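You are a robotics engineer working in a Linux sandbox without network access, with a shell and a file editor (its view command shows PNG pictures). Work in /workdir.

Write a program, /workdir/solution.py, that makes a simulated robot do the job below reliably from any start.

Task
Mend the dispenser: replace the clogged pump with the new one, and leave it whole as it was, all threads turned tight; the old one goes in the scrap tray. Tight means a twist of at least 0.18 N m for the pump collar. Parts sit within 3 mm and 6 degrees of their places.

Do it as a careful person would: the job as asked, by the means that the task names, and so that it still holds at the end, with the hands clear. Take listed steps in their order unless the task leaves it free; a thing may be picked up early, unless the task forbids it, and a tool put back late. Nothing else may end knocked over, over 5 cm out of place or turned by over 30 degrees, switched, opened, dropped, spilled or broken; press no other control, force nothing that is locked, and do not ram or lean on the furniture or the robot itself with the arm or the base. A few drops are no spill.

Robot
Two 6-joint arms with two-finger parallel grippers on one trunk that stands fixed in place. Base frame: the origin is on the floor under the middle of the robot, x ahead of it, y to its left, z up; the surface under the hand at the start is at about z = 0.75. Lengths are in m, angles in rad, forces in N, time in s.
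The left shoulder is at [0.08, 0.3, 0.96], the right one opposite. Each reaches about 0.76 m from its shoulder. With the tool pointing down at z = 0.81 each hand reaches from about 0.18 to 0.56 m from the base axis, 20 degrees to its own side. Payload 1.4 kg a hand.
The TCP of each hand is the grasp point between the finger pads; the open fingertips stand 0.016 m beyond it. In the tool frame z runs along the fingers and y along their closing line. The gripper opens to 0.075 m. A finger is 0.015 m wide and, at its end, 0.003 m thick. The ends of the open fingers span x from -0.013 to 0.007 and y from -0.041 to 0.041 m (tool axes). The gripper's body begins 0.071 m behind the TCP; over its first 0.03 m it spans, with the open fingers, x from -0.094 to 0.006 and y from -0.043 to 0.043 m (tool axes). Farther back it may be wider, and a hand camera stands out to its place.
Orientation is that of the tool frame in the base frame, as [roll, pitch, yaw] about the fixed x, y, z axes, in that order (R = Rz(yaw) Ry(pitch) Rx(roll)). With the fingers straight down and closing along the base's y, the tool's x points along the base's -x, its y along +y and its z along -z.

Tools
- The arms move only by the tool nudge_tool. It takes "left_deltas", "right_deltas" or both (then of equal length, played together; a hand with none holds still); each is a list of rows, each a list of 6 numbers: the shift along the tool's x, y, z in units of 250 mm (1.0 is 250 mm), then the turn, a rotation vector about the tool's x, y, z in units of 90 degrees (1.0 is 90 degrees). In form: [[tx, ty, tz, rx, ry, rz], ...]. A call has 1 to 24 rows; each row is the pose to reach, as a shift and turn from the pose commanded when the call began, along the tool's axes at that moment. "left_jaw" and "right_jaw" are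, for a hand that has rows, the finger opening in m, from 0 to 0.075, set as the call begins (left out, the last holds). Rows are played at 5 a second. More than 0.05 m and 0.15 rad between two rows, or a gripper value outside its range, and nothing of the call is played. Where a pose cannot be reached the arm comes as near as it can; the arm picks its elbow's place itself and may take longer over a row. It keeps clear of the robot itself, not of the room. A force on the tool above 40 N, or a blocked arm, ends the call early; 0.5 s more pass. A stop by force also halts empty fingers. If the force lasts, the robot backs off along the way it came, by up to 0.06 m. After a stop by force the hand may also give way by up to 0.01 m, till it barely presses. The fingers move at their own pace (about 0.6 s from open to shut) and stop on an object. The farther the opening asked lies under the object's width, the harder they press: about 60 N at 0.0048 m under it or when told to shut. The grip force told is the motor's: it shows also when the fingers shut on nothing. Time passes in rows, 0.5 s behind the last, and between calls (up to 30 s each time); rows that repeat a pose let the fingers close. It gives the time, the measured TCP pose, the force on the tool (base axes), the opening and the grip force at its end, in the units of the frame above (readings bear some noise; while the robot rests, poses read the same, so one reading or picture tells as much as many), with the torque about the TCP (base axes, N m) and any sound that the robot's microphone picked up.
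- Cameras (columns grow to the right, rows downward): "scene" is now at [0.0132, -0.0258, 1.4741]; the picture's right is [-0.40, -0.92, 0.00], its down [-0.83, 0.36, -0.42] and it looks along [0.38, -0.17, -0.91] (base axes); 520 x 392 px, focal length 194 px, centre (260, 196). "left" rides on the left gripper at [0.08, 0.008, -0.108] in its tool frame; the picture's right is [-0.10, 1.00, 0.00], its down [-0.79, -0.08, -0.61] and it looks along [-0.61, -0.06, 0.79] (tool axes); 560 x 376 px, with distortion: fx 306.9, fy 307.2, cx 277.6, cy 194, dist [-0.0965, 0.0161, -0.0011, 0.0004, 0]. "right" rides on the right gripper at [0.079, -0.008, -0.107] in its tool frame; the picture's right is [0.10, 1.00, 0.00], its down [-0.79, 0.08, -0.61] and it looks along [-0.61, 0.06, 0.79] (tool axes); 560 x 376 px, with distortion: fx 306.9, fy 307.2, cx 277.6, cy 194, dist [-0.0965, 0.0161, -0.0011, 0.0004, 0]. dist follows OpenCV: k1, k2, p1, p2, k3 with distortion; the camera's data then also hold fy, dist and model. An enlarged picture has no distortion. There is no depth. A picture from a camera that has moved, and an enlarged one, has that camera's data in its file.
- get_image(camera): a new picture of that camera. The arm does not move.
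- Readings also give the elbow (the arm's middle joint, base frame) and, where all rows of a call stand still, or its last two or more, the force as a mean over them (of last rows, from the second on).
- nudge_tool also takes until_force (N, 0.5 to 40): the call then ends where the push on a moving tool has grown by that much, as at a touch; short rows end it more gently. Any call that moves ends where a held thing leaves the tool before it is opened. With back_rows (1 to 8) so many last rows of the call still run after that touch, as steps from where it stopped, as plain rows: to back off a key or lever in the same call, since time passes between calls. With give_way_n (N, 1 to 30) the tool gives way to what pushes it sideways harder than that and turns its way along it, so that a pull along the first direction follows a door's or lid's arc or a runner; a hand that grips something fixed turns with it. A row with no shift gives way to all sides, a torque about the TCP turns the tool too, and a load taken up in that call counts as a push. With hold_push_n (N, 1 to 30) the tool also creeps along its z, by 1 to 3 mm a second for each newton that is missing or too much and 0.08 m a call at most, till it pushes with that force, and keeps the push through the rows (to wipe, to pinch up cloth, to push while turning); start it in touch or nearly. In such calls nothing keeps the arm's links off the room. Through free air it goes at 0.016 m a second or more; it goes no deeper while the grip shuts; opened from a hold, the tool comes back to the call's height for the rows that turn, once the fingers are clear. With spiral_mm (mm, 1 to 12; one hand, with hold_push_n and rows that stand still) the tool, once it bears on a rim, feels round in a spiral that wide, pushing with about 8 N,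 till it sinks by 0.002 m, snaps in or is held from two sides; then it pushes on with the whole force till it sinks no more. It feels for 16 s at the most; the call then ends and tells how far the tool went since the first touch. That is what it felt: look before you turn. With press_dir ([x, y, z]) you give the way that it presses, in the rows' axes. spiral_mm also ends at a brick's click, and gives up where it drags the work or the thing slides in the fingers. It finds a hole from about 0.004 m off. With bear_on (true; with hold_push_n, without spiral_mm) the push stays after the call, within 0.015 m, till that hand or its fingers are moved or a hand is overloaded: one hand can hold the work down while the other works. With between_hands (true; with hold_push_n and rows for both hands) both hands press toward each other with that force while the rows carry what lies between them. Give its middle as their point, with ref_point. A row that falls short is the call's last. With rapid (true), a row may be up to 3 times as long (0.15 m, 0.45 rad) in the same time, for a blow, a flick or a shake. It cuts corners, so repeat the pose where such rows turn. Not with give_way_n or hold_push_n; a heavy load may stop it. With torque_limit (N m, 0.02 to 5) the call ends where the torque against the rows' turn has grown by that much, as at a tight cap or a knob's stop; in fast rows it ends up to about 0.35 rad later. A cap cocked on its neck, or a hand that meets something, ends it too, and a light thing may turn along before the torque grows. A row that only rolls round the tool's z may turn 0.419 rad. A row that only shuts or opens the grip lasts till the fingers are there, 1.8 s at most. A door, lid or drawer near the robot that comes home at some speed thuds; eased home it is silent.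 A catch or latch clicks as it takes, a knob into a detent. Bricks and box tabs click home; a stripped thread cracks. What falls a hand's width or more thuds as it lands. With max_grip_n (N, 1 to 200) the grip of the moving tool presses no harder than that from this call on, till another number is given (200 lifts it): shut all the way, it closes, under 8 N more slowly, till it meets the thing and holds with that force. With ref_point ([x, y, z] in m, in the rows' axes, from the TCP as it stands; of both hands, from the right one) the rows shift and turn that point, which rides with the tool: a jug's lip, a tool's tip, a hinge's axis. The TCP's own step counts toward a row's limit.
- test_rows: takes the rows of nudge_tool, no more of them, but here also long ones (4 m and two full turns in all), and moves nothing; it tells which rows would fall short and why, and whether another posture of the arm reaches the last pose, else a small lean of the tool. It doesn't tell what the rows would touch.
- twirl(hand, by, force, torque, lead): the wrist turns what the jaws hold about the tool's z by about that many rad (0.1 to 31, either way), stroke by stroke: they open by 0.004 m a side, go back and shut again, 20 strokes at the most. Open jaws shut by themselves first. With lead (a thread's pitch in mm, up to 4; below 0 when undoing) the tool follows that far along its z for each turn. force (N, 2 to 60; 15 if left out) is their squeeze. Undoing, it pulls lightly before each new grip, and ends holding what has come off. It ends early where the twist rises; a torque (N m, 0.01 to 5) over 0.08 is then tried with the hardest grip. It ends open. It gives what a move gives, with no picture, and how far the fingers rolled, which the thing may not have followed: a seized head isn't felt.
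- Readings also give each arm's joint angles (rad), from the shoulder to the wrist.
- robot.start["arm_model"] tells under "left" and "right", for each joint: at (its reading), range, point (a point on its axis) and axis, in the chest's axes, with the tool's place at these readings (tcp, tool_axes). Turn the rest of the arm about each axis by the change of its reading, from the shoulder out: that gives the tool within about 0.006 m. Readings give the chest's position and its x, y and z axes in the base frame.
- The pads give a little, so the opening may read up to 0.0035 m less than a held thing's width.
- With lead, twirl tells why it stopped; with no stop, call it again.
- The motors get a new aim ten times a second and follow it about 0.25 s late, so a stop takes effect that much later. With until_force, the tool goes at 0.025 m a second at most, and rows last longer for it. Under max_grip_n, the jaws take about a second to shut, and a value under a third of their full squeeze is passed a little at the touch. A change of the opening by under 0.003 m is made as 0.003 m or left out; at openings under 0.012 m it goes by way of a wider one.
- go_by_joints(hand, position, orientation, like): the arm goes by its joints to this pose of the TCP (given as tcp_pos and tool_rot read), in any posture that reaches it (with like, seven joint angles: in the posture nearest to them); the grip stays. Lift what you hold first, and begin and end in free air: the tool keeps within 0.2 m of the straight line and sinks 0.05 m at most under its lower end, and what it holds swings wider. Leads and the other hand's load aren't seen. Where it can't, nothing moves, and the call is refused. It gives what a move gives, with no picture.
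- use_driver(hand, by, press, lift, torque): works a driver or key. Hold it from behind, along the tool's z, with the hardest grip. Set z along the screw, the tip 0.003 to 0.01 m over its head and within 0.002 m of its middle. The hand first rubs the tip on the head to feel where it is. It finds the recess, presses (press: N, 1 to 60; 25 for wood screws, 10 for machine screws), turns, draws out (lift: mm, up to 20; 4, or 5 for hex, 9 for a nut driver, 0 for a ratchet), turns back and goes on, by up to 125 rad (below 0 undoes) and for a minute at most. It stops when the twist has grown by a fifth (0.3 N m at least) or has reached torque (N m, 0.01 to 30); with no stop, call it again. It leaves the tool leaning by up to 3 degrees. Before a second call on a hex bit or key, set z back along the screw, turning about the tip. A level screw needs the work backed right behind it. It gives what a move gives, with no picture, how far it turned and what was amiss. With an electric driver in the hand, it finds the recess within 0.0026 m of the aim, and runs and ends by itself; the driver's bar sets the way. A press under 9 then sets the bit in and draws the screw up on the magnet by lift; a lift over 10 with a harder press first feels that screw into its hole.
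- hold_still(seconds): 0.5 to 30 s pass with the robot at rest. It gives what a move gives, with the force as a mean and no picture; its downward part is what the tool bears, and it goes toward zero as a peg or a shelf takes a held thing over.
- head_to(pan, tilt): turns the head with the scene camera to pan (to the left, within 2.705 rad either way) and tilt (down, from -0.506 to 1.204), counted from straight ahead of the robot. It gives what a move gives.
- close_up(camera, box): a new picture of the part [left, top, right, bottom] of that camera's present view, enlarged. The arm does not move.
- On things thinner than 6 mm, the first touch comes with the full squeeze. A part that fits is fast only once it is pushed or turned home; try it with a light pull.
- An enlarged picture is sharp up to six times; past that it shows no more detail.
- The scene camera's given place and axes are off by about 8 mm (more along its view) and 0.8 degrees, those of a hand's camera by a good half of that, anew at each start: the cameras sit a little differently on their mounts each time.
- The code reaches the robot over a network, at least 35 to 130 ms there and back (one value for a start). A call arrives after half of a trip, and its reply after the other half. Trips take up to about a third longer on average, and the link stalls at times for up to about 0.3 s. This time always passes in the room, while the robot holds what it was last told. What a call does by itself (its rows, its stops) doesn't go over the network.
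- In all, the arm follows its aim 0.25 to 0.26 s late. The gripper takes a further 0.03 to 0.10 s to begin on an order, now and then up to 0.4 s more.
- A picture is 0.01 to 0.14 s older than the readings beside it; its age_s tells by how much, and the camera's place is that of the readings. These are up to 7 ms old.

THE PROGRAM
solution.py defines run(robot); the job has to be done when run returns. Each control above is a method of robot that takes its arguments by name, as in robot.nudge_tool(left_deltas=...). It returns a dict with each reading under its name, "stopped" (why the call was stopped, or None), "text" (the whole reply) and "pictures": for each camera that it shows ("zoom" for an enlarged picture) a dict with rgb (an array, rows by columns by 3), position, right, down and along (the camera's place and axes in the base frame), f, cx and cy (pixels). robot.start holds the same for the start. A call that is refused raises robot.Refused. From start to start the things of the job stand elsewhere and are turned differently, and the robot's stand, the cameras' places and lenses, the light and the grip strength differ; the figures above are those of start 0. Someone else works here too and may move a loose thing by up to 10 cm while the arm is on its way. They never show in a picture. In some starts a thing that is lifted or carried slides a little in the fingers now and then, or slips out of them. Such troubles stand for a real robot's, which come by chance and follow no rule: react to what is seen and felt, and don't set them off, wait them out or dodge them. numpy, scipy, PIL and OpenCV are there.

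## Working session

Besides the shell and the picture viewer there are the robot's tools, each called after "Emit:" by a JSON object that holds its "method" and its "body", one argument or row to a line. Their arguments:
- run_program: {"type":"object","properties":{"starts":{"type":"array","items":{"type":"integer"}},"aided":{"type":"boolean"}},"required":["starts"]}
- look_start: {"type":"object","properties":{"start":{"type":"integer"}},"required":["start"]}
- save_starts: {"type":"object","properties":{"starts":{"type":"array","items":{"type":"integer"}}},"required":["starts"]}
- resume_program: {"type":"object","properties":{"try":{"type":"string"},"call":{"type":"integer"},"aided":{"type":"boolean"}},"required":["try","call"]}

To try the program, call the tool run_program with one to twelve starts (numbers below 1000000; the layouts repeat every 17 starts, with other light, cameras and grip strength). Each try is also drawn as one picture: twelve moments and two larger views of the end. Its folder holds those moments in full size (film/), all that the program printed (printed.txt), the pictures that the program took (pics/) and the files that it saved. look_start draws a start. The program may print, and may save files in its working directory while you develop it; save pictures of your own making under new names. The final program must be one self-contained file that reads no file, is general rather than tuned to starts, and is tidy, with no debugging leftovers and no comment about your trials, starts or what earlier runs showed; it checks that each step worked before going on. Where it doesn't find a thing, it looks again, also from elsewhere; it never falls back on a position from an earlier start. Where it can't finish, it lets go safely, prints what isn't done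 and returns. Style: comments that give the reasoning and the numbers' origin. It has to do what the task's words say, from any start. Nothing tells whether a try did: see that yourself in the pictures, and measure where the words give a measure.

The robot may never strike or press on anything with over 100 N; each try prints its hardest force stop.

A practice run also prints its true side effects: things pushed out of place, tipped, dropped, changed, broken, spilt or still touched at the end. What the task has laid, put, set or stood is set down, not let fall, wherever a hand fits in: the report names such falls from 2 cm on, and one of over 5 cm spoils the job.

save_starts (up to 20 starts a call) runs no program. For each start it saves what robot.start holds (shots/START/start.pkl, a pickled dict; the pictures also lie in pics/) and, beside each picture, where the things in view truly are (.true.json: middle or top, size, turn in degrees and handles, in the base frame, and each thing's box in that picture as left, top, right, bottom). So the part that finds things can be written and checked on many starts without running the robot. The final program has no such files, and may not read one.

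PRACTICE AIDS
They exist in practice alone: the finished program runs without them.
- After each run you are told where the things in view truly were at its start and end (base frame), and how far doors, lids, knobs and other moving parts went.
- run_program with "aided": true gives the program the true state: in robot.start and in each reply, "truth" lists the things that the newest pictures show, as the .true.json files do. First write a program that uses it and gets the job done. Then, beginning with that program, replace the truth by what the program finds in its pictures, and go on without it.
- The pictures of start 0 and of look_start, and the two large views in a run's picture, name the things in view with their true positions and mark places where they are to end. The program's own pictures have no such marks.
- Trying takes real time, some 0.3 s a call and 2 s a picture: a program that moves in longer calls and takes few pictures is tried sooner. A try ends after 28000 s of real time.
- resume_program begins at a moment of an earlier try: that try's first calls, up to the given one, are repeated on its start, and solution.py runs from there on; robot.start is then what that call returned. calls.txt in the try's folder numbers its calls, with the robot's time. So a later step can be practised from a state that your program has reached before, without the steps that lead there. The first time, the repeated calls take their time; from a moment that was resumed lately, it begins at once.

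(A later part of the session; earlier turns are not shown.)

```bash
cd /workdir; cat src/30_vision.py src/40_world.py
```

```text
# ------------------------------------------------------------------ vision
# Things are found by laying their outlines on the edges in a picture.

def soft(x):
    return 1 / (1 + np.exp(-np.clip(x, -30, 30)))


def likeness(colour, rgb):
    """0 to 1. Ratios of channels are used as they hold in light and in shadow."""
    r, g, b = np.moveaxis(rgb + 4.0, -1, 0)
    rg, gb = np.log(r / g), np.log(g / b)
    if colour == "teal":
        return soft((-rg - 0.12) / 0.06) * soft((0.42 - gb) / 0.06)
    if colour == "green":
        return soft((-rg - 0.15) / 0.06) * soft((gb - 0.4) / 0.06)
    if colour == "red":
        return soft((rg - 0.75) / 0.08) * soft((0.55 - gb) / 0.08)
    if colour == "wood":
        return soft((rg - 0.1) / 0.04) * soft((0.8 - rg) / 0.05) * soft((gb - 0.65) / 0.08)
    return soft((85 - r) / 10) * soft((0.6 - gb) / 0.1)  # black


class View:
    """A picture without distortion, and the camera frame that was told with it."""

    def __init__(self, picture):
        rgb = np.ascontiguousarray(picture["rgb"])
        self.f = picture["f"]
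        self.centre = np.array([picture["cx"], picture["cy"]]) - 0.5  # told from the pixel's corner
        self.size = np.array(rgb.shape[1::-1])
        if "dist" in picture:
            matrix = lambda fy: np.array([[self.f, 0, self.centre[0]], [0, fy, self.centre[1]], [0, 0, 1]])
            maps = cv2.initUndistortRectifyMap(matrix(picture["fy"]), np.array(picture["dist"], float), None,
                                               matrix(self.f), rgb.shape[1::-1], cv2.CV_32FC1)
            rgb = cv2.remap(rgb, *maps, cv2.INTER_CUBIC, borderMode=cv2.BORDER_REPLICATE)
        self.rgb = rgb
        self.smooth = cv2.GaussianBlur(rgb.astype(np.float32), (0, 0), 0.7)
        self.told = frame(square_up(np.c_[picture["right"], picture["down"], picture["along"]]), picture["position"])
        self.half = cv2.GaussianBlur(cv2.resize(rgb, None, fx=0.5, fy=0.5, interpolation=cv2.INTER_AREA)
                                     .astype(np.float32), (0, 0), 0.6)
        self.slopes = [cv2.Sobel(self.half, -1, *d) / 8 / (self.half.mean(2, keepdims=True) + 25)
                       for d in ((1, 0), (0, 1))]
        self.maps = {}

    def pixels(self, points):
        return self.centre + self.f * points[..., :2] / np.maximum(points[..., 2:], 1e-3)

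    def holds(self, pixels, margin=2):
        return ((pixels >= margin) & (pixels < self.size - 1 - margin)).all(-1)

    def colours(self, pixels):
        pixels = pixels.astype(np.float32)
        return cv2.remap(self.smooth, pixels[..., 0], pixels[..., 1], cv2.INTER_LINEAR,
                         borderMode=cv2.BORDER_REPLICATE)

    def edge_map(self, colour, way):
        """At half size: how well an edge with its outward normal at way * 22.5 degrees suits each pixel."""
        way = way if colour else way % 8
        if (colour, way) not in self.maps:
            (gx, gy), (c, s, _) = self.slopes, toward(way * np.pi / 8)
            edge = np.maximum(norm(c * gx + s * gy) - 1.2 * norm(c * gy - s * gx), 0)
            edge = edge / (edge + 0.05)
            if colour:
                if colour not in self.maps:
                    self.maps[colour] = likeness(colour, self.half).astype(np.float32)
                beside = lambda k: cv2.warpAffine(self.maps[colour], np.float32([[1, 0, -k * c], [0, 1, -k * s]]),
                                                  edge.shape[::-1], borderMode=cv2.BORDER_REPLICATE)
                edge = 1.5 * edge * (0.15 + 0.85 * beside(-1.5)) * (1 - 0.7 * beside(1.5))
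            edge = cv2.GaussianBlur(cv2.dilate(edge.astype(np.float32), np.ones((2, 2), np.uint8)), (0, 0), 0.7)
            self.maps[colour, way] = edge - 0.6 * cv2.blur(edge, (13, 13))  # clutter counts for less
        return self.maps[colour, way]


def outline(view, solid, T, gap):
    """Points of a solid's outline and creases, `gap` pixels apart: (points, normals, is crease)."""
    corners = apply(T, solid.points)
    found = [(np.zeros((0, 3)), np.zeros((0, 2)), np.zeros(0, bool))]
    if corners[:, 2].min() > 0.01:
        pixels = view.pixels(corners)
        hull = cv2.convexHull(pixels.astype(np.float32), returnPoints=False)[:, 0]
        for loop in [hull] + solid.loops:
            i, j = loop, np.roll(loop, -1)
            side = pixels[j] - pixels[i]
            length = norm(side) * (loop is hull or ~(np.isin(i, hull) & np.isin(j, hull)))
            run = np.r_[0, np.cumsum(length)]
            at = np.arange(gap / 2, run[-1], max(gap, run[-1] / 400))
            k = np.searchsorted(run, at, side="right") - 1
            t = (at - run[k]) / length[k]
            t = (t * corners[i[k], 2] / (t * corners[i[k], 2] + (1 - t) * corners[j[k], 2]))[:, None]
            normals = side[k, ::-1] * [1, -1] / length[k, None]
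            normals *= np.sign((normals * (pixels[i[k]] - pixels[loop].mean(0))).sum(1))[:, None]
            found.append((solid.points[i[k]] * (1 - t) + solid.points[j[k]] * t, normals,
                          np.full(len(k), loop is not hull)))
    return [np.concatenate(column) for column in zip(*found)]


class Marks:
    """The outline points that can be seen of all things, with the frames (camera axes) as given.

    bodies: {name: solids}; screens: (solid, frame) pairs that only hide."""

    def __init__(self, view, bodies, frames, screens, gap=5, border=2):
        self.view, rows = view, []
        for name, solids in bodies.items():
            for solid in solids:
                points, normals, crease = outline(view, solid, frames[name], gap)
                seen = view.holds(view.pixels(apply(frames[name], points)), border)
                rows += [(name, solid, *row) for row in zip(points[seen], normals[seen], crease[seen])]
        column = lambda k, *shape: np.array([row[k] for row in rows]).reshape(len(rows), *shape)
        self.owner, self.solid, self.crease = column(0), column(1), column(4).astype(bool)
        self.points, self.normals = column(2, 3), column(3, 2)
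        placed, seen = self.placed(frames), np.ones(len(rows), bool)
        hiders = [(solid, frames[name]) for name in bodies for solid in bodies[name] if not solid.clear]
        # An outline must not hide itself, and the hands' shapes are known only to 2 mm.
        for k, (solid, T) in enumerate(hiders + screens):
            margin = -2 * MM if k >= len(hiders) else 0.3 * MM
            seen[seen] = ~solid.hides(inv(T)[:3, 3], apply(inv(T), placed[seen]), margin)
        for key in ("owner", "solid", "crease", "points", "normals"):
            setattr(self, key, getattr(self, key)[seen])
        self.weight = np.array([solid.weight for solid in self.solid])
        self.colour = np.array([None if c else s.colour for s, c in zip(self.solid, self.crease)], object)

    def placed(self, frames):
        placed = np.zeros_like(self.points)
        for name in np.unique(self.owner):
            placed[self.owner == name] = apply(frames[name], self.points[self.owner == name])
        return placed

    def pixels(self, frames):
        return self.view.pixels(self.placed(frames))

    def edges(self, frames, reach):
        """The likeliest edge along each normal: its pixel, and its strength from 0 to 1."""
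        start, normals = self.pixels(frames), self.normals[:, None]
        steps = np.arange(-reach - 4.0, reach + 5)
        line = start[:, None] + steps[:, None] * normals
        rgb = np.mean([self.view.colours(line + k * normals[..., ::-1] * [-1, 1]) for k in (-1.5, 0, 1.5)], 0)
        slope = norm(rgb[:, 4:-2] - rgb[:, 2:-4])
        score = slope / (slope + 0.1 * (rgb[:, 3:-3].mean(2) + 25))
        for colour in set(self.colour) - {None}:
            like = likeness(colour, rgb[self.colour == colour])
            score[self.colour == colour] *= (0.05 + 0.95 * like[:, :-6]) * (1 - 0.6 * like[:, 6:])
        peak = np.pad((slope[:, 1:-1] >= slope[:, :-2]) & (slope[:, 1:-1] > slope[:, 2:]), ((0, 0), (1, 1)))
        score, steps = score * peak * self.view.holds(line[:, 3:-3]), steps[3:-3]
        k = np.clip((score * np.exp(-0.5 * (steps / reach) ** 2)).argmax(1), 1, len(steps) - 2)
        before, at, after = (slope[np.arange(len(k)), k + d] for d in (-1, 0, 1))
        offset = steps[k] + np.clip(0.5 * (before - after) / np.minimum(before - 2 * at + after, -1e-6), -1, 1)
        return start + offset[:, None] * self.normals, score[np.arange(len(k)), k]


def slopes(function, x):
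    """A function's value and its Jacobian."""
    value = function(x)
    return value, np.stack([(function(x + 1e-4 * e) - value) / 1e-4 for e in np.eye(len(x))], -1)


class Fit:
    """Lays bodies on a picture's edges.

    scene(z) gives the bodies' frames and the screens, in camera axes; z is
    scaled so that what was known before the picture is 0 +- 1."""

    def __init__(self, view, bodies, scene, z, reaches=(6, 4, 3, 2)):
        self.z, self.covariance, self.score = z, np.eye(len(z)), -np.inf
        self.found, self.share, self.count = 0.0, dict.fromkeys(bodies, 0.0), dict.fromkeys(bodies, 0)
        for reach in reaches:
            frames, screens = scene(z)
            marks = Marks(view, bodies, frames, screens)
            if len(marks.points) < 8:
                return
            edges, strength = marks.edges(frames, reach)
            miss, J = slopes(lambda z: ((marks.pixels(scene(z)[0]) - edges) * marks.normals).sum(1), z)
            step = np.zeros(len(z))
            # Ever tighter robust weights let stray edges drop out. Neighbouring
            # points err together, so each counts as good to about two pixels.
            for width in np.maximum(reach / np.array([1, 2, 3, 3, 3]), 0.7):
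                weight = strength ** 2 * marks.weight / (1 + ((miss + J @ step) / width) ** 2) ** 2 / (1 + width) ** 2
                information = J.T @ (J * weight[:, None]) + np.eye(len(z))
                step = -np.linalg.solve(information, J.T @ (weight * miss) + z)
            z = z + step
        good = (np.abs(miss + J @ step) < 1.3) & (strength > 0.25)
        self.z, self.covariance, self.marks, self.good = z, np.linalg.inv(information), marks, good
        self.score = (good * strength * marks.weight).sum() - 0.5 * z @ z
        self.found = np.average(good, weights=marks.weight)  # the share of the outlines that lies on edges
        for name in np.unique(marks.owner):
            mine = marks.owner == name
            self.share[name], self.count[name] = np.average(good[mine], weights=marks.weight[mine]), mine.sum()


def guesses(view, bodies, scene, z, keep=3):
    """Starts for a Fit: the outlines slid, scaled and turned as far as z's doubt allows."""
    frames, screens = scene(z)
    marks = Marks(view, bodies, frames, screens, gap=6, border=-30)
    if len(marks.points) < 8:
        return []
    start, J = slopes(lambda z: marks.pixels(scene(z)[0]), z)
    middle = start.mean(0)
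    arms = start - middle
    reach = int(np.clip(1.6 * norm(J.mean(0)).max(), 2, 90))  # 3.2 sigma, in half-size pixels
    size = np.sqrt((arms ** 2).sum(1).mean())
    ranges = []
    for field in (arms, arms[:, ::-1] * [-1, 1]):  # growing, turning; steps move the outline by 3 pixels
        sigma = norm(np.einsum("ni,nik->k", field, J)) / (arms ** 2).sum()
        n = min(int(2.5 * sigma * size / 3 + 0.5), 3)
        ranges.append(np.arange(-n, n + 1) * max(3 / size, 2.5 * sigma / 3.5))
    pad, padded, maps = 3 * reach + 40, {}, []
    for colour, normal in zip(marks.colour, marks.normals):
        key = colour, int(round(bearing(normal) / (np.pi / 8))) % 16
        if key not in padded:
            padded[key] = np.pad(view.edge_map(*key), pad)
        maps.append(padded[key])
    peaks = []
    for grow in ranges[0]:
        for turn in ranges[1]:
            moved = start + grow * arms + turn * arms[:, ::-1] * [-1, 1]
            votes = np.zeros((2 * reach + 1, 2 * reach + 1), np.float32)
            for edge, weight, (i, j) in zip(maps, marks.weight, np.round(moved / 2 + 0.25).astype(int) + pad):
                patch = edge[max(j - reach, 0):j + reach + 1, max(i - reach, 0):i + reach + 1]
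                if patch.shape == votes.shape:
                    votes += weight * patch
            for _ in range(2):
                j, i = np.unravel_index(votes.argmax(), votes.shape)
                peaks.append((votes[j, i], moved + 2 * np.array([i - reach, j - reach])))
                votes[max(j - 3, 0):j + 4, max(i - 3, 0):i + 4] = -np.inf
    goals, starts = [], []
    for _, goal in sorted(peaks, key=lambda peak: -peak[0]):
        if len(goals) < keep and all(norm(goal - other).mean() > 6 for other in goals):
            goals.append(goal)
            guess, weight = z, 2 / len(goal)
            for _ in range(2):
                miss, J = slopes(lambda z: (marks.pixels(scene(z)[0]) - goal).ravel(), guess)
                guess = guess - np.linalg.solve(weight * J.T @ J + np.eye(len(z)), weight * J.T @ miss + guess)
            starts.append(guess)
    return starts


def best_fit(view, bodies, scene, n):
    zero = np.zeros(n)
    fits = [Fit(view, bodies, scene, z) for z in [zero] + guesses(view, bodies, scene, zero)]
    return max(fits, key=lambda fit: fit.score)



def likely_places(view, eye, name):
    """Where on the table a thing of one colour may stand: that colour within its outline, bare wood round it.

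    The wood tells the dispenser from its drawings on the leaflet."""
    solid = SHAPES[name][0]
    corners = solid.points[4::8]
    inside = solid.middle + np.vstack([k * (corners - solid.middle) for k in (0.4, 0.8)])
    foot = corners[:4] + np.sign(corners[:4]) * [0.015, 0.015, 0]
    around = np.vstack([foot + t * (np.roll(foot, 1, 0) - foot) for t in (0, 0.25, 0.5, 0.75)])
    places = lattice(np.arange(0.2, 0.72, 0.007), np.arange(-0.65, 0.65, 0.007), [TABLE_Z]).reshape(-1, 3)
    looks = {colour: likeness(colour, view.smooth).astype(np.float32) for colour in (solid.colour, "wood")}

    def share(colour, points):
        pixels = view.pixels(apply(inv(eye), places[:, None] + points)).astype(np.float32)
        return cv2.remap(looks[colour], pixels[..., 0], pixels[..., 1], cv2.INTER_LINEAR).mean(1)

    yaws = np.arange(0, 180, 15) * DEG
    scores = np.array([share(solid.colour, apply(spin(yaw), inside)) * share("wood", apply(spin(yaw), around))
                       for yaw in yaws])
    for _ in range(3):
        k, best = np.unravel_index(scores.argmax(), scores.shape)
        if scores[k, best] > 0.1:
            yield standing(places[best], yaws[k])
        scores[:, norm(places - places[best]) < 0.05] = 0

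# ------------------------------------------------------------------- world

def doubt(xy, z, tilt, yaw):
    """Standard deviations of a frame, from mm and degrees."""
    return np.array([xy * MM, xy * MM, z * MM, tilt * DEG, tilt * DEG, yaw * DEG])


class World:
    """A Kalman filter over where the hands, cameras and things truly are.

    The hands lie up to 20 mm and 7 degrees from their readings. That error is
    kept as joint offsets, sag under the arm's weight, an offset of the tool and
    a small rest that holds only near the present posture. Each thing hangs on
    a parent (the room, a hand or another thing). Every picture improves all."""

    ARM_DOUBT = np.r_[np.array([0.8, 2.5, 2.5, 3, 1.5, 2.2]) * DEG, np.array([0.15, 0.15, 0.5, 1]) * DEG,
                      doubt(2.5, 5, 0.7, 0.7)]
    REST_DOUBT = doubt(1.5, 1.5, 0.45, 0.45)

    def __init__(self, start):
        chest = np.array(start["chest position"])
        self.chains = {h: Chain(start["arm_model"][h], chest) for h in HANDS}
        self.x, self.P, self.slots = np.zeros(0), np.zeros((0, 0)), {}
        self.things, self.mounts, self.readings, self.read, self.q, self.levers = {}, {}, start, {}, {}, {}
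        self.reset("scene", np.r_[8 * MM, 8 * MM, 15 * MM, [0.8 * DEG] * 3])  # as the task gives it
        self.scene_told = View(start["pictures"]["scene"]).told
        for hand in HANDS:
            self.reset(hand, self.ARM_DOUBT)
            self.reset(hand + " rest", self.REST_DOUBT)
        self.note(start)
        self.told_mounts = {h: inv(self.read[h]) @ View(start["pictures"][h]).told for h in HANDS}
        for hand in HANDS:
            self.fit_mount(hand, View(start["pictures"][hand]))

    def reset(self, slot, sigma):
        if slot not in self.slots:
            self.slots[slot] = len(self.x) + np.arange(len(sigma))
            self.x, self.P = np.pad(self.x, (0, len(sigma))), np.pad(self.P, (0, len(sigma)))
        k = self.slots[slot]
        self.x[k], self.P[k], self.P[:, k] = 0, 0, 0
        self.P[k, k] = sigma ** 2

    def loosen(self, slot, sigma, axes=np.eye(4)):
        """Adds doubt; for a thing, `axes` (in its own frame) are those that it may have moved along and about."""
        R, k = axes[:3, :3], self.slots[slot]
        spread = np.block([[R, np.cross(axes[:3, 3], R.T).T], [0 * R, R]]) * sigma
        self.P[np.ix_(k, k)] += spread @ spread.T

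    def note(self, reply):
        """Takes in new readings. The rest of a hand's error fades as its joints move on."""
        if "left_tcp_pos" not in reply:
            return
        self.readings = reply
        for hand in HANDS:
            q = np.array(reply[hand + "_joint angles"])[Chain.JOINTS]
            travel = norm(q - self.q.get(hand, q))
            if travel > 0.004:  # more than the readings' noise
                keep, k = np.exp(-travel / 1.5 - 0.02), self.slots[hand + " rest"]
                self.x[k] *= keep
                self.P[k] *= keep
                self.P[:, k] *= keep
                self.loosen(hand + " rest", self.REST_DOUBT * np.sqrt(1 - keep ** 2))
            self.q[hand], self.levers[hand] = q, self.lever(hand, q)
            roll, pitch, yaw = reply[hand + "_tool_rot"]
            R = rotation([0, 0, yaw]) @ rotation([0, pitch, 0]) @ rotation([roll, 0, 0])
            self.read[hand] = frame(R, reply[hand + "_tcp_pos"])

    def lever(self, hand, q):
        """How the arm's error terms shift and turn the tool (base axes) in a posture."""
        T, points, J = self.chains[hand].forward(q)
        # Rough link masses (kg), their middles and the joint that carries each.
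        links = ((1.4, points[1:3].mean(0), 1), (1.0, points[2:4].mean(0), 2), (0.7, points[4], 3),
                 (0.8, apply(T, [-0.035, 0, -0.1]), 5))
        load = [sum(9.8 * mass * np.cross(middle - points[j], -UP) @ J[3:, j] for mass, middle, k in links if k >= j)
                for j in range(1, 5)]
        return np.hstack([J, J[:, 1:5] * load, np.kron(np.eye(2), T[:3, :3])])

    def width(self, hand):
        return self.readings[hand + "_width"]

    def pose(self, name, x=None):
        """The true frame of a hand or a thing."""
        x = self.x if x is None else x
        if name is None:
            return np.eye(4)
        if name in HANDS:
            error = self.levers[name] @ x[self.slots[name]] + x[self.slots[name + " rest"]]
            T = self.read[name]
            return frame(rotation(error[3:]) @ T[:3, :3], T[:3, 3] + error[:3])
        parent, T = self.things[name]
        return self.pose(parent, x) @ T @ twist(x[self.slots[name]])

    def place(self, name):
        return self.pose(name)[:3, 3]

    def between(self, parent, name):
        return inv(self.pose(parent)) @ self.pose(name)

    def camera(self, name, x=None):
        x = self.x if x is None else x
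        if name == "scene":
            return self.scene_told @ twist(x[self.slots["scene"]])
        return self.pose(name, x) @ self.mounts[name]

    def as_read(self, hand, goal):
        """What the readings will say when the hand truly is at the goal."""
        q, _ = self.chains[hand].solve(goal, self.q[hand])
        for _ in range(2):
            keep = np.exp(-norm(q - self.q[hand]) / 1.5)
            error = self.lever(hand, q) @ self.x[self.slots[hand]] + keep * self.x[self.slots[hand + " rest"]]
            read = frame(rotation(-error[3:]) @ goal[:3, :3], goal[:3, 3] - error[:3])
            q, _ = self.chains[hand].solve(read, q)
        return read

    def put(self, name, parent, T, sigma):
        """Hangs a thing on a parent, at T in the parent's frame."""
        self.things[name] = parent, T
        self.reset(name, sigma)

    def rehang(self, name, parent):
        """Hangs a thing on another parent, where it is."""
        T, k = self.between(parent, name), self.slots[name]
        A = np.eye(len(self.x))
        A[k] = slopes(lambda x: untwist(inv(self.pose(parent, x) @ T) @ self.pose(name, x)), self.x)[1]
        self.things[name], self.x[k], self.P = (parent, T), 0, A @ self.P @ A.T

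    def observe(self, function, sigma):
        """Takes in that function(state) is zero, give or take sigma."""
        miss, J = slopes(function, self.x)
        gain = self.P @ J.T @ np.linalg.inv(J @ self.P @ J.T + np.diag(np.square(sigma)))
        self.x, self.P = self.x - gain @ miss, self.P - gain @ J @ self.P

    def stands(self, name):
        """Takes in that a thing was let go upright on the table."""
        self.rehang(name, None)
        self.loosen(name, doubt(1, 3, 2, 1))
        self.observe(lambda x: self.pose(name, x)[2, [0, 1, 3]] - [0, 0, TABLE_Z], [0.1 * DEG, 0.1 * DEG, 0.2 * MM])

    def gripped(self, hand, name):
        """Takes in that the jaws have shut on a thing: its axis then lies midway between them."""
        self.rehang(name, hand)
        self.loosen(name, np.r_[0.5 * MM, 3 * MM, 0.5 * MM, 2 * DEG, DEG, 2 * DEG], self.between(name, hand))
        self.loosen(hand + " rest", doubt(0.7, 0.5, 0.2, 0.2))

        def skew(x):
            T = inv(self.pose(hand, x)) @ self.pose(name, x)
            axis, foot = T[:3, 2], T[:3, 3]
            square = np.sin(4 * np.arctan2(T[1, 0], T[1, 1])) / 4 if name == "bottle" else 0  # its sides are flat
            return np.r_[(foot - axis * (axis @ foot))[1], axis[1], square]

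        self.observe(skew, [0.5 * MM, DEG, DEG])

    def shake(self, name, far):
        """Adds the doubt that a thing has moved by about `far` metres in the way that it is free to."""
        parent, turn = self.parent(name), far / 0.04
        if parent in HANDS:  # it can slide and swing between the pads
            sigma = np.r_[far, 0.05 * far, far, 0.05 * turn, turn, 0.2 * turn]
            self.loosen(name, sigma, self.between(name, parent))
        elif parent is None:
            self.loosen(name, np.r_[far, far, 0, 0, 0, turn / 2], frame(self.pose(name)[:3, :3].T))

    def parent(self, name):
        return self.things[name][0] if name in self.things else "lost"

    def root(self, name):
        """The thing that carries it on the table or in a hand; maybe itself."""
        return self.root(self.parent(name)) if self.parent(name) in self.things else name

    def held(self, hand):
        return next((name for name in self.things if self.parent(name) == hand), None)

    def bulk(self, name):
        """(solid, frame) pairs of a hand or a thing."""
        if name in HANDS:
            return hand_bulk(self.pose(name), self.width(name))
        return [(solid, self.pose(name)) for solid in SHAPES[name]]

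    def family(self, name):
        """A thing and all that sits on it."""
        return [name] + [n for child in self.things if self.parent(child) == name for n in self.family(child)]

    def finger_frames(self, hand, T):
        return {side: T @ shift(y=side * self.width(hand) / 2) for side in FINGERS}

    def fit_mount(self, hand, view):
        """Finds where a hand's camera sits from the fingers that it sees."""
        mount = self.told_mounts[hand]
        sigma = doubt(5, 6, 0.45, 0.45)  # as the task gives it

        def scene(z):
            T = inv(mount @ twist(sigma * z))
            return self.finger_frames(hand, T), [(PALM[0], T)]

        self.mounts[hand] = mount @ twist(sigma * best_fit(view, FINGERS, scene, 6).z)

    def match(self, camera, view, names):
        """Fits the named things to a picture; everything else only hides them.

        Returns the fit, and how its z changes the state."""
        if camera == "scene":
            self.scene_told = view.told
        else:
            self.read[camera] = view.told @ inv(self.told_mounts[camera])
        others = [n for n in self.things if n not in names]
        eye = inv(self.camera(camera))
        fixed = [(solid, eye @ self.pose(n)) for n in others for solid in SHAPES[n] if not solid.clear]
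        for hand in HANDS:
            T = eye @ self.pose(hand)
            fixed += [(solid, T) for solid in (PALM[:1] if hand == camera else PALM)]
            fixed += [(solid, F) for side, F in self.finger_frames(hand, T).items() for solid in FINGERS[side]]

        def frames(x):
            eye = inv(self.camera(camera, x))
            return {name: eye @ self.pose(name, x) for name in names}

        # Only those few directions of the state matter that move the things in this picture.
        values, vectors = np.linalg.eigh(self.P)
        root = vectors * np.sqrt(np.maximum(values, 0))
        now = frames(self.x)
        moves = lambda x: np.concatenate([untwist(inv(now[n]) @ T) * np.repeat([1, 0.05], 3)
                                          for n, T in frames(x).items()])
        _, sizes, ways = np.linalg.svd(slopes(moves, self.x)[1] @ root, full_matrices=False)
        basis = root @ ways[sizes > min(0.03 * MM, sizes[0] / 2)].T
        scene = lambda z: (frames(self.x + basis @ z), fixed)
        return best_fit(view, {n: SHAPES[n] for n in names}, scene, basis.shape[1]), basis

    def accept(self, fit, basis):
        self.x = self.x + basis @ fit.z
        self.P = self.P - basis @ (np.eye(len(fit.z)) - fit.covariance) @ basis.T
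```

```bash
cd /workdir; cat src/50_space.py src/60_rig.py src/70_scout.py; cat build.sh dev/dbg.py dev/wrap.py dev/L.py dev/d2.py dev/show.py dev/lg.sh
```

```text
# ------------------------------------------------------------------- space

ROOMY = 0.025  # m: more room than this round a hand is no better


def best(options, worth):
    """Of (cost, option) pairs, the option whose worth less its cost is greatest, and that value."""
    top, choice = -np.inf, None
    for cost, option in sorted(options, key=lambda pair: pair[0]):
        if ROOMY - cost <= top:
            break
        value = worth(option) - cost
        if value > top:
            top, choice = value, option
    return choice, top


class Space:
    """Where a hand can go: its reach, the table, and what stands on it."""

    CELL = 0.005
    CELLS = lattice(np.arange(0, 0.85, CELL), np.arange(-0.7, 0.7, CELL), [TABLE_Z])[:, :, 0]
    CLUTTER_TOP = TABLE_Z + 0.28  # things that are not known count as tall as the leaflet
    # The plate that carries the arms and the arms' feet, as far out as the robot refuses rows there.
    ROBOT = [(box((-200, 165), (-410, 410), (600, 855)), np.eye(4))] + [
        (lathe((855, 90), (1000, 90), x=60), shift(y=y)) for y in (-0.3, 0.3)]

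    def __init__(self, world):
        self.world = world
        self.to_edge = self.to_clutter = np.ones(self.CELLS.shape[:2])

    def chart(self, view):
        """Maps the table from the scene camera: what is neither wood nor a known thing is clutter."""
        world, eye = self.world, self.world.camera("scene")
        pixels = view.pixels(apply(inv(eye), self.CELLS))
        wood = (likeness("wood", view.colours(pixels)) > 0.5) & view.holds(pixels)
        known = np.zeros(wood.size, bool)
        for name in [*world.things, *HANDS]:
            for solid, T in world.bulk(name):
                known |= solid.hides(apply(inv(T), eye[:3, 3]), apply(inv(T), self.CELLS.reshape(-1, 3)), -0.01)
        speck = np.ones((4, 4), np.uint8)  # knots and stains are under 2 cm across
        _, labels, stats, _ = cv2.connectedComponentsWithStats(cv2.morphologyEx(np.uint8(wood), cv2.MORPH_OPEN, speck))
        if len(stats) < 2:
            raise Trouble("the table is not in sight")
        top = np.uint8(labels == 1 + stats[1:, cv2.CC_STAT_AREA].argmax())
        table = cv2.fillConvexPoly(np.zeros_like(top), cv2.convexHull(cv2.findNonZero(top)), 1)
        clutter = cv2.morphologyEx(table * ~wood * ~known.reshape(wood.shape), cv2.MORPH_OPEN, speck)
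        distance = lambda mask: self.CELL * cv2.distanceTransform(mask, cv2.DIST_L2, 5)
        self.to_edge, self.to_clutter = distance(table), distance(1 - clutter) - distance(clutter)

    def read_map(self, chart, points):
        index = np.round((np.asarray(points)[..., :2] - self.CELLS[0, 0, :2]) / self.CELL).astype(int)
        return chart[tuple(np.moveaxis(np.clip(index, 0, np.array(chart.shape) - 1), -1, 0))]

    def gap(self, points, obstacles):
        clutter = self.read_map(self.to_clutter, points[points[:, 2] < self.CLUTTER_TOP])
        return min([clutter.min(initial=ROOMY)] + [solid.gap(T, points) for solid, T in obstacles])

    def obstacles(self, skip):
        names = [name for name in [*self.world.things, *HANDS] if name not in skip]
        return self.ROBOT + [pair for name in names for pair in self.world.bulk(name)]

    def room(self, hand, frames, opening, skip=(), floor=-0.03):
        """The least room (m) that a hand has in these frames, with what it holds; less near the end of its reach.

        skip: names that don't count as obstacles. It gives up at `floor`."""
        world = self.world
        load = world.family(hand)
        obstacles = self.obstacles([*load, *skip])
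        own = skin(hand_bulk(np.eye(4), opening))
        points = np.vstack([own, apply(inv(world.pose(hand)), skin(sum(map(world.bulk, load[1:]), [])))])
        least = ROOMY
        for T in frames:
            # The true joints are up to 0.08 rad from the read ones.
            least = min(least, 0.12 * (world.chains[hand].ease(T) - 0.08))
            if least > floor:
                placed = apply(T, points)
                least = min(least, self.gap(placed, obstacles), 10 * (placed[:len(own), 2].min() - TABLE_Z))
            if least <= floor:
                break
        return least

    def route(self, hand, goal, opening, skip=()):
        """Frames to pass through to the goal: straight if that is free, else higher or nearer the shoulder."""
        start, chain = self.world.pose(hand), self.world.chains[hand]
        ends = min(self.room(hand, [T], opening, skip) for T in (start, goal))
        raised = lambda T, z: shift(z=z - T[2, 3]) @ T

        def drawn_in(T, z):
            heading, lean, _ = angles_of(T)
            ahead = chain.ahead(T[:3, 3])
            position = chain.base * [1, 1, 0] + (0.33 + 0.15 * max(np.sin(lean), 0)) * toward(ahead) + z * UP
            return tool(position, ahead + wrap(heading - ahead) / 2, np.clip(lean, 20 * DEG, 70 * DEG))

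        top = max(start[2, 3], goal[2, 3])
        routes = [(0, [goal])]
        for k, z in enumerate((top, top + 0.04, top + 0.09, top + 0.16)):
            cost = (k + 1) * 0.002
            routes += [(cost, [raised(start, z), raised(goal, z), goal]), (cost, [raised(start, z), goal]),
                       (cost, [raised(goal, z), goal])]
            if self.world.held(hand) != "bottle":
                routes += [(cost + 0.003, [drawn_in(start, z), goal]), (cost + 0.003, [drawn_in(goal, z), goal]),
                           (cost + 0.005, [drawn_in(start, z), drawn_in(goal, z), goal])]

        def worth(stops):
            frames = [T for a, b in zip([start] + stops, stops) for T in chain.line(a, b, 0.025)]
            # A way can't be roomier than its ends, so it is judged against them.
            return min(self.room(hand, frames, opening, skip, ends - 0.03) + ROOMY - ends, ROOMY)

        stops, _ = best(routes, worth)
        if worth(stops) - ROOMY + ends < min(ends, 0.004) - 0.004:
            raise Trouble(f"the {hand} hand has no free way")
        return stops


# --------------------------------------------------------------------- rig

FREE = np.zeros(3)  # no force on the tool


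class Rig:
    """The robot, moved in true coordinates."""

    STIFFNESS = np.array([75, 75, 75, 10, 10, 10.0])  # N m / rad: the joints' torque over their lag
    ROW_UNITS = np.repeat([0.25, np.pi / 2], 3)

    def __init__(self, robot):
        self.robot, self.world = robot, World(robot.start)
        self.space = Space(self.world)
        self.aim = dict(self.world.read)  # the commanded poses, from which rows count

    def call(self, name, **arguments):
        reply = getattr(self.robot, name)(**arguments)
        self.world.note(reply)
        return reply

    def play(self, hand, aims, jaw=None, **options):
        """Commands one pose after the other."""
        if jaw is not None:
            options[hand + "_jaw"] = float(jaw)
        for first in range(0, len(aims), 24):
            part = aims[first:first + 24]
            options[hand + "_deltas"] = [list(untwist(inv(self.aim[hand]) @ T) / self.ROW_UNITS) for T in part]
            reply = self.call("nudge_tool", **options)
            self.aim[hand] = part[-1]
            if reply["stopped"] or "out of reach" in reply["text"]:
                self.aim[hand] = self.world.read[hand]
                raise Trouble(f"the {hand} hand was stopped: {reply['stopped'] or 'out of reach'}")

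    def aim_for(self, hand, goal, load):
        """The command that brings a hand to a true frame.

        load: the force on the tool there, which the soft joints must be wound
        up against. With None they stay wound up as they are."""
        read, now, aim = self.world.as_read(hand, goal), self.world.read[hand], self.aim[hand]
        if load is None:
            return frame(read[:3, :3] @ now[:3, :3].T @ aim[:3, :3], aim[:3, 3] + read[:3, 3] - now[:3, 3])
        chain = self.world.chains[hand]
        q, _ = chain.solve(read, self.world.q[hand])
        T, _, J = chain.forward(q)
        return read @ inv(T) @ chain.forward(q - J[:3].T @ load / self.STIFFNESS)[0]

    def move(self, hand, *goals, load=None, pace=0.03, **options):
        """In straight lines through true frames, `pace` metres a row."""
        aims = [self.aim[hand]]
        for goal in goals:
            aims += self.world.chains[hand].line(aims[-1], self.aim_for(hand, goal, load), pace)
        self.play(hand, aims[1:] + aims[-1:] * (2 if len(aims) > 4 else 0), **options)  # a long move rings out

    def bear(self, hand, load):
        """Stays where it is, under this force on the tool."""
        self.move(hand, self.world.pose(hand), load=load, pace=0.008)

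    def settle(self, hand, goal, within=MM):
        """The soft joints stop short, so the rest of the way is asked for again."""
        for _ in range(4):
            now = self.world.pose(hand)
            miss = (goal - now)[:3, 3] * [1, 1, 0.4]  # friction holds the height more loosely
            if norm(miss) < within and norm(untwist(inv(now) @ goal)[3:]) < 15 * within:
                return
            self.move(hand, goal)

    def travel(self, hand, goal, jaw=None, load=FREE, skip=(), pace=0.03):
        """To a true frame by a free way."""
        opening = max(self.world.width(hand), jaw or 0)
        self.move(hand, *self.space.route(hand, goal, opening, skip), load=load, jaw=jaw, pace=pace)
        if norm(self.world.place(hand) - goal[:3, 3]) > 0.02:
            raise Trouble(f"something holds the {hand} hand back")

    def jaws(self, hand, opening, force=None):
        options = {} if force is None else {"max_grip_n": force}
        self.play(hand, [self.aim[hand]], opening, **options)
        return self.world.width(hand)

    def lower(self, hand, goal, depth=0.012):
        """Down the vertical through a true frame till the hand is held up, `depth` past it at most.

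        Returns how far above the frame it stopped. The force reading is too
        rough for this (friction: 3 N), but the joints tell that they stand still."""
        above = lambda: self.world.place(hand)[2] - goal[2, 3]
        still, step = 0, 0.004
        while still < 2 and above() > -depth:
            before = above()
            self.move(hand, shift(z=before - step) @ goal, pace=0.004)
            still = still + 1 if before - above() < 0.35 * step else 0
        return above()


# ------------------------------------------------------------------- scout

class Scout(Rig):
    """The robot's eyes."""

    SEEN = 0.42  # share of an outline that lies on edges; where the thing isn't, chance gives up to 0.3
    SURE = 0.62  # below this, a wider search may well find a better place

    def __init__(self, robot):
        super().__init__(robot)
        self.lenses = {camera: View(picture) for camera, picture in robot.start["pictures"].items()}

    def picture(self, camera, points, margin):
        """A picture, enlarged to some points of the room and `margin` metres round them."""
        lens, points = self.lenses[camera], apply(inv(self.world.camera(camera)), points)
        pixels, pad = lens.pixels(points), lens.f * margin / max(points[:, 2].min(), 0.05)
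        low, high = np.clip([pixels.min(0) - pad, pixels.max(0) + pad], 0, lens.size)
        size = lens.size * np.clip(((high - low) / lens.size).max(), 1 / 6 if camera == "scene" else 1 / 3, 1)
        if size[0] > 0.85 * lens.size[0]:
            return View(self.call("get_image", camera=camera)["pictures"][camera])
        corner = np.clip((low + high - size) / 2, 0, lens.size - size)
        box = [int(v) for v in np.r_[corner, corner + size]]
        return View(self.call("close_up", camera=camera, box=box)["pictures"]["zoom"])

    def picture_of(self, camera, names, margin):
        return self.picture(camera, skin(sum(map(self.world.bulk, names), [])), margin)

    def see(self, camera, *names, around=None, margin=0.012):
        """Looks at things and all that is on them. Returns the fit if they are there, give or take a little."""
        world = self.world
        roots = list(dict.fromkeys(map(world.root, names)))
        names = [name for root in roots for name in world.family(root)]
        view = self.picture_of(camera, around or names, margin)
        tries, known = [], world.P
        for far in (0.5 * MM, 5 * MM):
            world.P = known.copy()
            if camera in HANDS:  # the gears' play, and the picture's age
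                world.loosen(camera + " rest", np.repeat([far, 4 * far], 3))
            for root in roots:
                world.shake(root, far)
            fit, basis = world.match(camera, view, names)
            tries.append((fit.score - 3 * len(tries), world.P, fit, basis))
            if min(fit.share[root] for root in roots) > self.SURE:
                break
        _, world.P, fit, basis = max(tries, key=lambda entry: entry[0])
        if fit.found < self.SEEN or fit.score < 10:
            world.P = known
            return None
        world.accept(fit, basis)
        return fit

    def must_see(self, camera, name, *more, **options):
        """As see; the second picture, if one is needed, is a wider one."""
        fit = self.see(camera, name, *more, **options) or self.see(camera, name, *more, margin=0.04)
        if not fit:
            raise Trouble(f"the {name} is not where it was")
        return fit

    def choose(self, camera, view, name, parent, frames, sigma, names=None):
        """Tries a thing in several frames on a picture, and keeps the best if it is good."""
        world, tries = self.world, []
        known = world.things.get(name), world.x.copy(), world.P.copy()
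        for T in frames:
            world.put(name, parent, T, sigma)
            tries.append((T, *world.match(camera, view, names or [name])))
        T, fit, basis = max(tries, key=lambda entry: entry[1].score)
        if fit.share[name] < self.SEEN + 0.08 or fit.count[name] < 30:
            del world.things[name]
            if known[0]:
                world.things[name], world.x, world.P = known
            return None
        world.put(name, parent, T, sigma)
        world.accept(fit, basis)
        return fit

    def table_picture(self):
        """The part of the table that the hands reach, and a little more."""
        return self.picture("scene", lattice([0.17, 0.7], [-0.62, 0.56], [TABLE_Z]).reshape(-1, 3), 0)

    def locate(self, name, overview):
        """Finds a thing that stands on the table anew, by its colour and then by its outline."""
        for T in likely_places(overview, self.world.camera("scene"), name):
            view = self.picture("scene", skin([(solid, T) for solid in SHAPES[name]]), 0.03)
            frames = [T @ spin(turn * DEG) for turn in (-30, 0, 30)]
            if self.choose("scene", view, name, None, frames, doubt(10, 0.3, 0.1, 10)):
                return True
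        return False
#!/bin/bash
# build.sh            -> final solution.py
# build.sh dev [exp]  -> with logging hooks (and an experiment instead of 90_run.py)
cd /workdir
if [ "$1" = dev ]; then
  cat src/[0-8]*.py dev/dbg.py ${2:-src/90_run.py} dev/wrap.py > solution.py
else cat src/[0-9]*.py > solution.py; fi
python3 -m py_compile solution.py && rm -rf __pycache__ && wc -l solution.py
import pickle,copy
np.set_printoptions(precision=2,suppress=True,linewidth=170)
TN={'bottle':'hand wash dispenser','cover':'dust cover','head':'pump head','collar':'pump collar','old pump':'clogged pump','new pump':'new pump','spares':'green spares tray','scrap':'scrap tray'}
def truth_pose(t): return standing(t['centre'],t['yaw']*DEG,t['foot_top_z'][0])
def drawfit(view,fit,text='',sc=1):
    im=cv2.resize(view.rgb,None,fx=sc,fy=sc,interpolation=cv2.INTER_CUBIC)
    if hasattr(fit,'marks'):
        for u,g in zip(fit.where,fit.good): cv2.circle(im,tuple(int(round(v)) for v in (u+.5)*sc-.5),1,(0,255,0) if g else (255,0,255),-1)
    cv2.putText(im,text,(3,im.shape[0]-6),0,0.42,(255,255,0),1,cv2.LINE_AA)
    return im
def tile(ims,cols,out='/workdir/m.png'):
    h=max(i.shape[0] for i in ims);w=max(i.shape[1] for i in ims)
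    W=np.zeros((h*((len(ims)+cols-1)//cols),w*cols,3),np.uint8)
    for k,i in enumerate(ims): W[h*(k//cols):h*(k//cols)+i.shape[0],w*(k%cols):w*(k%cols)+i.shape[1]]=i
    cv2.imwrite(out,W[...,::-1])
_Fit_init=Fit.__init__
def _fi(self,view,bodies,scene,z,*a,**k):
    _Fit_init(self,view,bodies,scene,z,*a,**k)
    if hasattr(self,'marks'): self.where=self.marks.pixels(scene(self.z)[0])
Fit.__init__=_fi
def shares(fit): return ' '.join('%s %.2f/%d'%(n,fit.share[n],fit.count[n]) for n in fit.share)
class Log:
    """dev only: logs every call, and world + picture at each match."""
    lines=[]; looks=[]; calls=[]; truth={}; n=0; pic=None; tag=''
    @classmethod
    def say(c,*a):
        c.lines.append(' '.join(str(x) for x in a)); open('log.txt','w').write('\n'.join(c.lines)+'\n')
    @classmethod
    def save(c): pickle.dump(c.looks,open('looks.pkl','wb')); pickle.dump(c.calls,open('calls.pkl','wb'))
def extra(r): return ' | '.join(l for l in r['text'].split('\n') if l.strip() and not any(l.startswith(k) for k in('t:','left_','right_','chest','head pan','left joints','right joints','truth')))[:400]
if 'Rig' in globals():
    _call=Rig.call
    def _c(self,name,**kw):
        r=_call(self,name,**kw); Log.n+=1
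        Log.calls.append((name,kw,{a:b for a,b in r.items() if a not in('pictures','arm_model')}))
        if r.get('truth'):
            for t in r['truth']: Log.truth[t['name']]=dict(t,n=Log.n)
        for k,p in (r.get('pictures') or {}).items():
            Log.pic=dict({a:b for a,b in p.items() if a!='rgb'},file='%03d_%s.png'%(Log.n,k))
        if name not in('get_image','close_up'):
            h=kw.get('hand') or ('left' if 'left_deltas' in kw else 'right')
            o={k:(np.round(v,3).tolist() if not isinstance(v,(str,bool)) else v) for k,v in kw.items() if 'deltas' not in k and k!='hand'}
            d=kw.get(h+'_deltas')
            if h+'_tcp_pos' in r:
                Log.say(' #%d t%.0f %s %s'%(Log.n,r['t'],name[:5],h[0]),'' if d is None else '%dx%s'%(len(d),np.round(np.array(d[-1])*[250,250,250,90,90,90],1).tolist()),o or '','p',np.round(self.world.place(h)*1e3,1).tolist(),'F',r[h+'_contact_force'],'Mz',r[h+'_moment'][2],'w %.1f g %.0f'%(r[h+'_width']*1e3,r[h+'_grip_force']),extra(r))
        return r
    Rig.call=_c
    _match=World.match
    def _m(self,camera,view,names,*a,**k):
        st={k_:copy.deepcopy(v) for k_,v in self.__dict__.items() if k_ not in('chains','readings')}
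        st['readings']={a_:b for a_,b in self.readings.items() if a_ not in('pictures','truth','arm_model','text')}
        if Log.pic: Log.looks.append(dict(n=Log.n,tag=Log.tag,camera=camera,names=list(names),pic=Log.pic,state=st,truth=dict(Log.truth)))
        fit,basis=_match(self,camera,view,names,*a,**k)
        if Log.pic: Log.say(' #%d look %s x%.1f z2 %.0f'%(Log.n,camera,view.f/307,fit.z@fit.z),shares(fit))
        return fit,basis
    World.match=_m
def tell(rig,*names):
    for n in names:
        t=Log.truth.get(TN[n]); s='    = %s'%n
        if n in rig.world.things:
            T=rig.world.pose(n); s+=' est %s yaw %.0f tilt %.1f'%(np.round(T[:3,3]*1e3,1).tolist(),yaw_of(T)/DEG,tilt_of(T)/DEG)
        if t: s+=' TRUE(#%d) %s z %s yaw %s tilt %s'%(t['n'],t['centre'],t['foot_top_z'],t['yaw'],t['tilt'])
        Log.say(s)
_run=run
def run(robot):
    try: _run(robot)
    except Exception:
        import traceback; Log.say(traceback.format_exc()); print(traceback.format_exc()[-600:])
    finally: Log.save()
import sys,pickle,json,glob,time,copy
for f in sorted(glob.glob('/workdir/src/[1-8]*.py')): exec(compile(open(f).read(),f,'exec'))
exec(compile(open('/workdir/dev/dbg.py').read(),'dbg.py','exec'))
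def load(run): return pickle.load(open(f'/workdir/runs/{run}/log.pkl','rb'))
def rundir(run): return sorted(glob.glob(f'/workdir/runs/{run}*'))[0]
start0=pickle.load(open('/workdir/shots/0/start.pkl','rb'))
def looks(run):
    d=rundir(run); L=pickle.load(open(d+'/looks.pkl','rb'))
    for e in L: e['dir']=d
    return {e['n']:e for e in L[::-1]}
def view_of(e): return View(dict(e['pic'],rgb=cv2.imread(e['dir']+'/pics/'+e['pic']['file'])[...,::-1]))
def world_of(e):
    w=World.__new__(World); w.__dict__.update(copy.deepcopy(e['state']))
    w.chains={h:Chain(start0['arm_model'][h],np.array(start0['chest position'])) for h in HANDS}
    return w
def calls(run): return pickle.load(open(rundir(run)+'/calls.pkl','rb'))
_files={}
def picfile(d,n):
    if d not in _files:
        C=pickle.load(open(d+'/calls.pkl','rb')); ns=[i+1 for i,c in enumerate(C) if c[0] in('get_image','close_up')]
        F=sorted((f for f in glob.glob(d+'/pics/*.png') if '/000_' not in f),key=lambda f:int(f.split('/')[-1].split('_')[0]))
        if len(F)!=len(ns): print('pics',len(F),'calls',len(ns))
        _files[d]=dict(zip(ns,F))
    return _files[d][n]
def view_of(e): return View(dict(e['pic'],rgb=cv2.imread(picfile(e['dir'],e['n']))[...,::-1]))
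from L import *
class Fake:
    def __init__(s,P): s.start=P['start']; s.P=P
class Sc(Scout):
    def picture(s,camera,points,margin):
        P=s.robot.P; c=points.mean(0)
        if norm(points.max(0)-points.min(0))>.6: return View(P['table'])
        k=min(('bottle','spares','scrap'),key=lambda n:norm(np.array(P['T'][TN[n]]['centre'])-c))
        return View(P[k]) if norm(np.array(P['T'][TN[k]]['centre'])-c)<.06 else View(P['table'])
def survey(P):
    P['T']={t['name']:t for t in P['start']['truth']+P['truth']}
    s=Sc(Fake(P)); w=s.world; w.note(P['readings']); v=View(P['table']); w.scene_told=v.told
    for n in('scrap','spares','bottle'):
        t=time.time(); ok=s.locate(n,v); tr=P['T'][TN[n]]
        if __name__=='__main__': print(n,ok,ok and np.r_[(w.place(n)[:2]-tr['centre'][:2])*1e3,wrap(yaw_of(w.pose(n))-tr['yaw']*DEG,np.pi/2)/DEG].round(0),'%.1fs'%(time.time()-t),end=' | ')
    for n in('old pump','collar','head','cover'): w.put(n,'bottle',shift(z=SEAT[n]),doubt(.2,.2,.1,.5))
    w.put('new pump','spares',shift(z=SPARE_SEAT),doubt(1,.5,1,1))
    s.space.chart(v); return s
if __name__=='__main__':
    ims=[]
    for f in sorted(glob.glob('../runs/015*/scan.pkl')):
        s=survey(pickle.load(open(f,'rb'))); print()
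        sp=s.space; im=np.zeros(sp.to_edge.shape+(3,),np.uint8); im[sp.to_edge>0]=(150,110,40); im[sp.to_clutter<0]=(255,0,0); ims.append(np.ascontiguousarray(im[::-1,::-1]))
    tile(ims,3)
from L import *
# show.py RUN COLS n n n... : re-fit those looks with the present code and draw
L=looks(sys.argv[1]); ims=[]
for a in sys.argv[3:]:
    raw=a.endswith('r'); n=int(a.rstrip('r'))
    if n not in L or raw:
        ims.append(cv2.imread(picfile(rundir(sys.argv[1]),n))[...,::-1].copy()); cv2.putText(ims[-1],str(n),(3,370),0,.42,(255,255,0),1,cv2.LINE_AA); continue
    e=L[n]; w=world_of(e); v=view_of(e); fit,basis=w.match(e['camera'],v,e['names'])
    ims.append(drawfit(v,fit,'%d z2 %.0f '%(n,fit.z@fit.z)+shares(fit)))
tile(ims,int(sys.argv[2]))
#!/bin/bash
# lg.sh RUN FROM TO [grep -v pattern]: compact log lines of calls FROM..TO
awk -v a=$2 -v b=$3 '{if(match($0,/^ #[0-9]+/)){n=substr($0,3,RLENGTH-2)+0}; if(n>=a&&n<=b)print}' /workdir/runs/$1*/log.txt | grep -Ev "${4:-zzzz}" | sed -e 's/, /,/g; s/\.0,/,/g; s/\.0\]/]/g; s/ nudge / /; s/^ *//' | cut -c1-330
```

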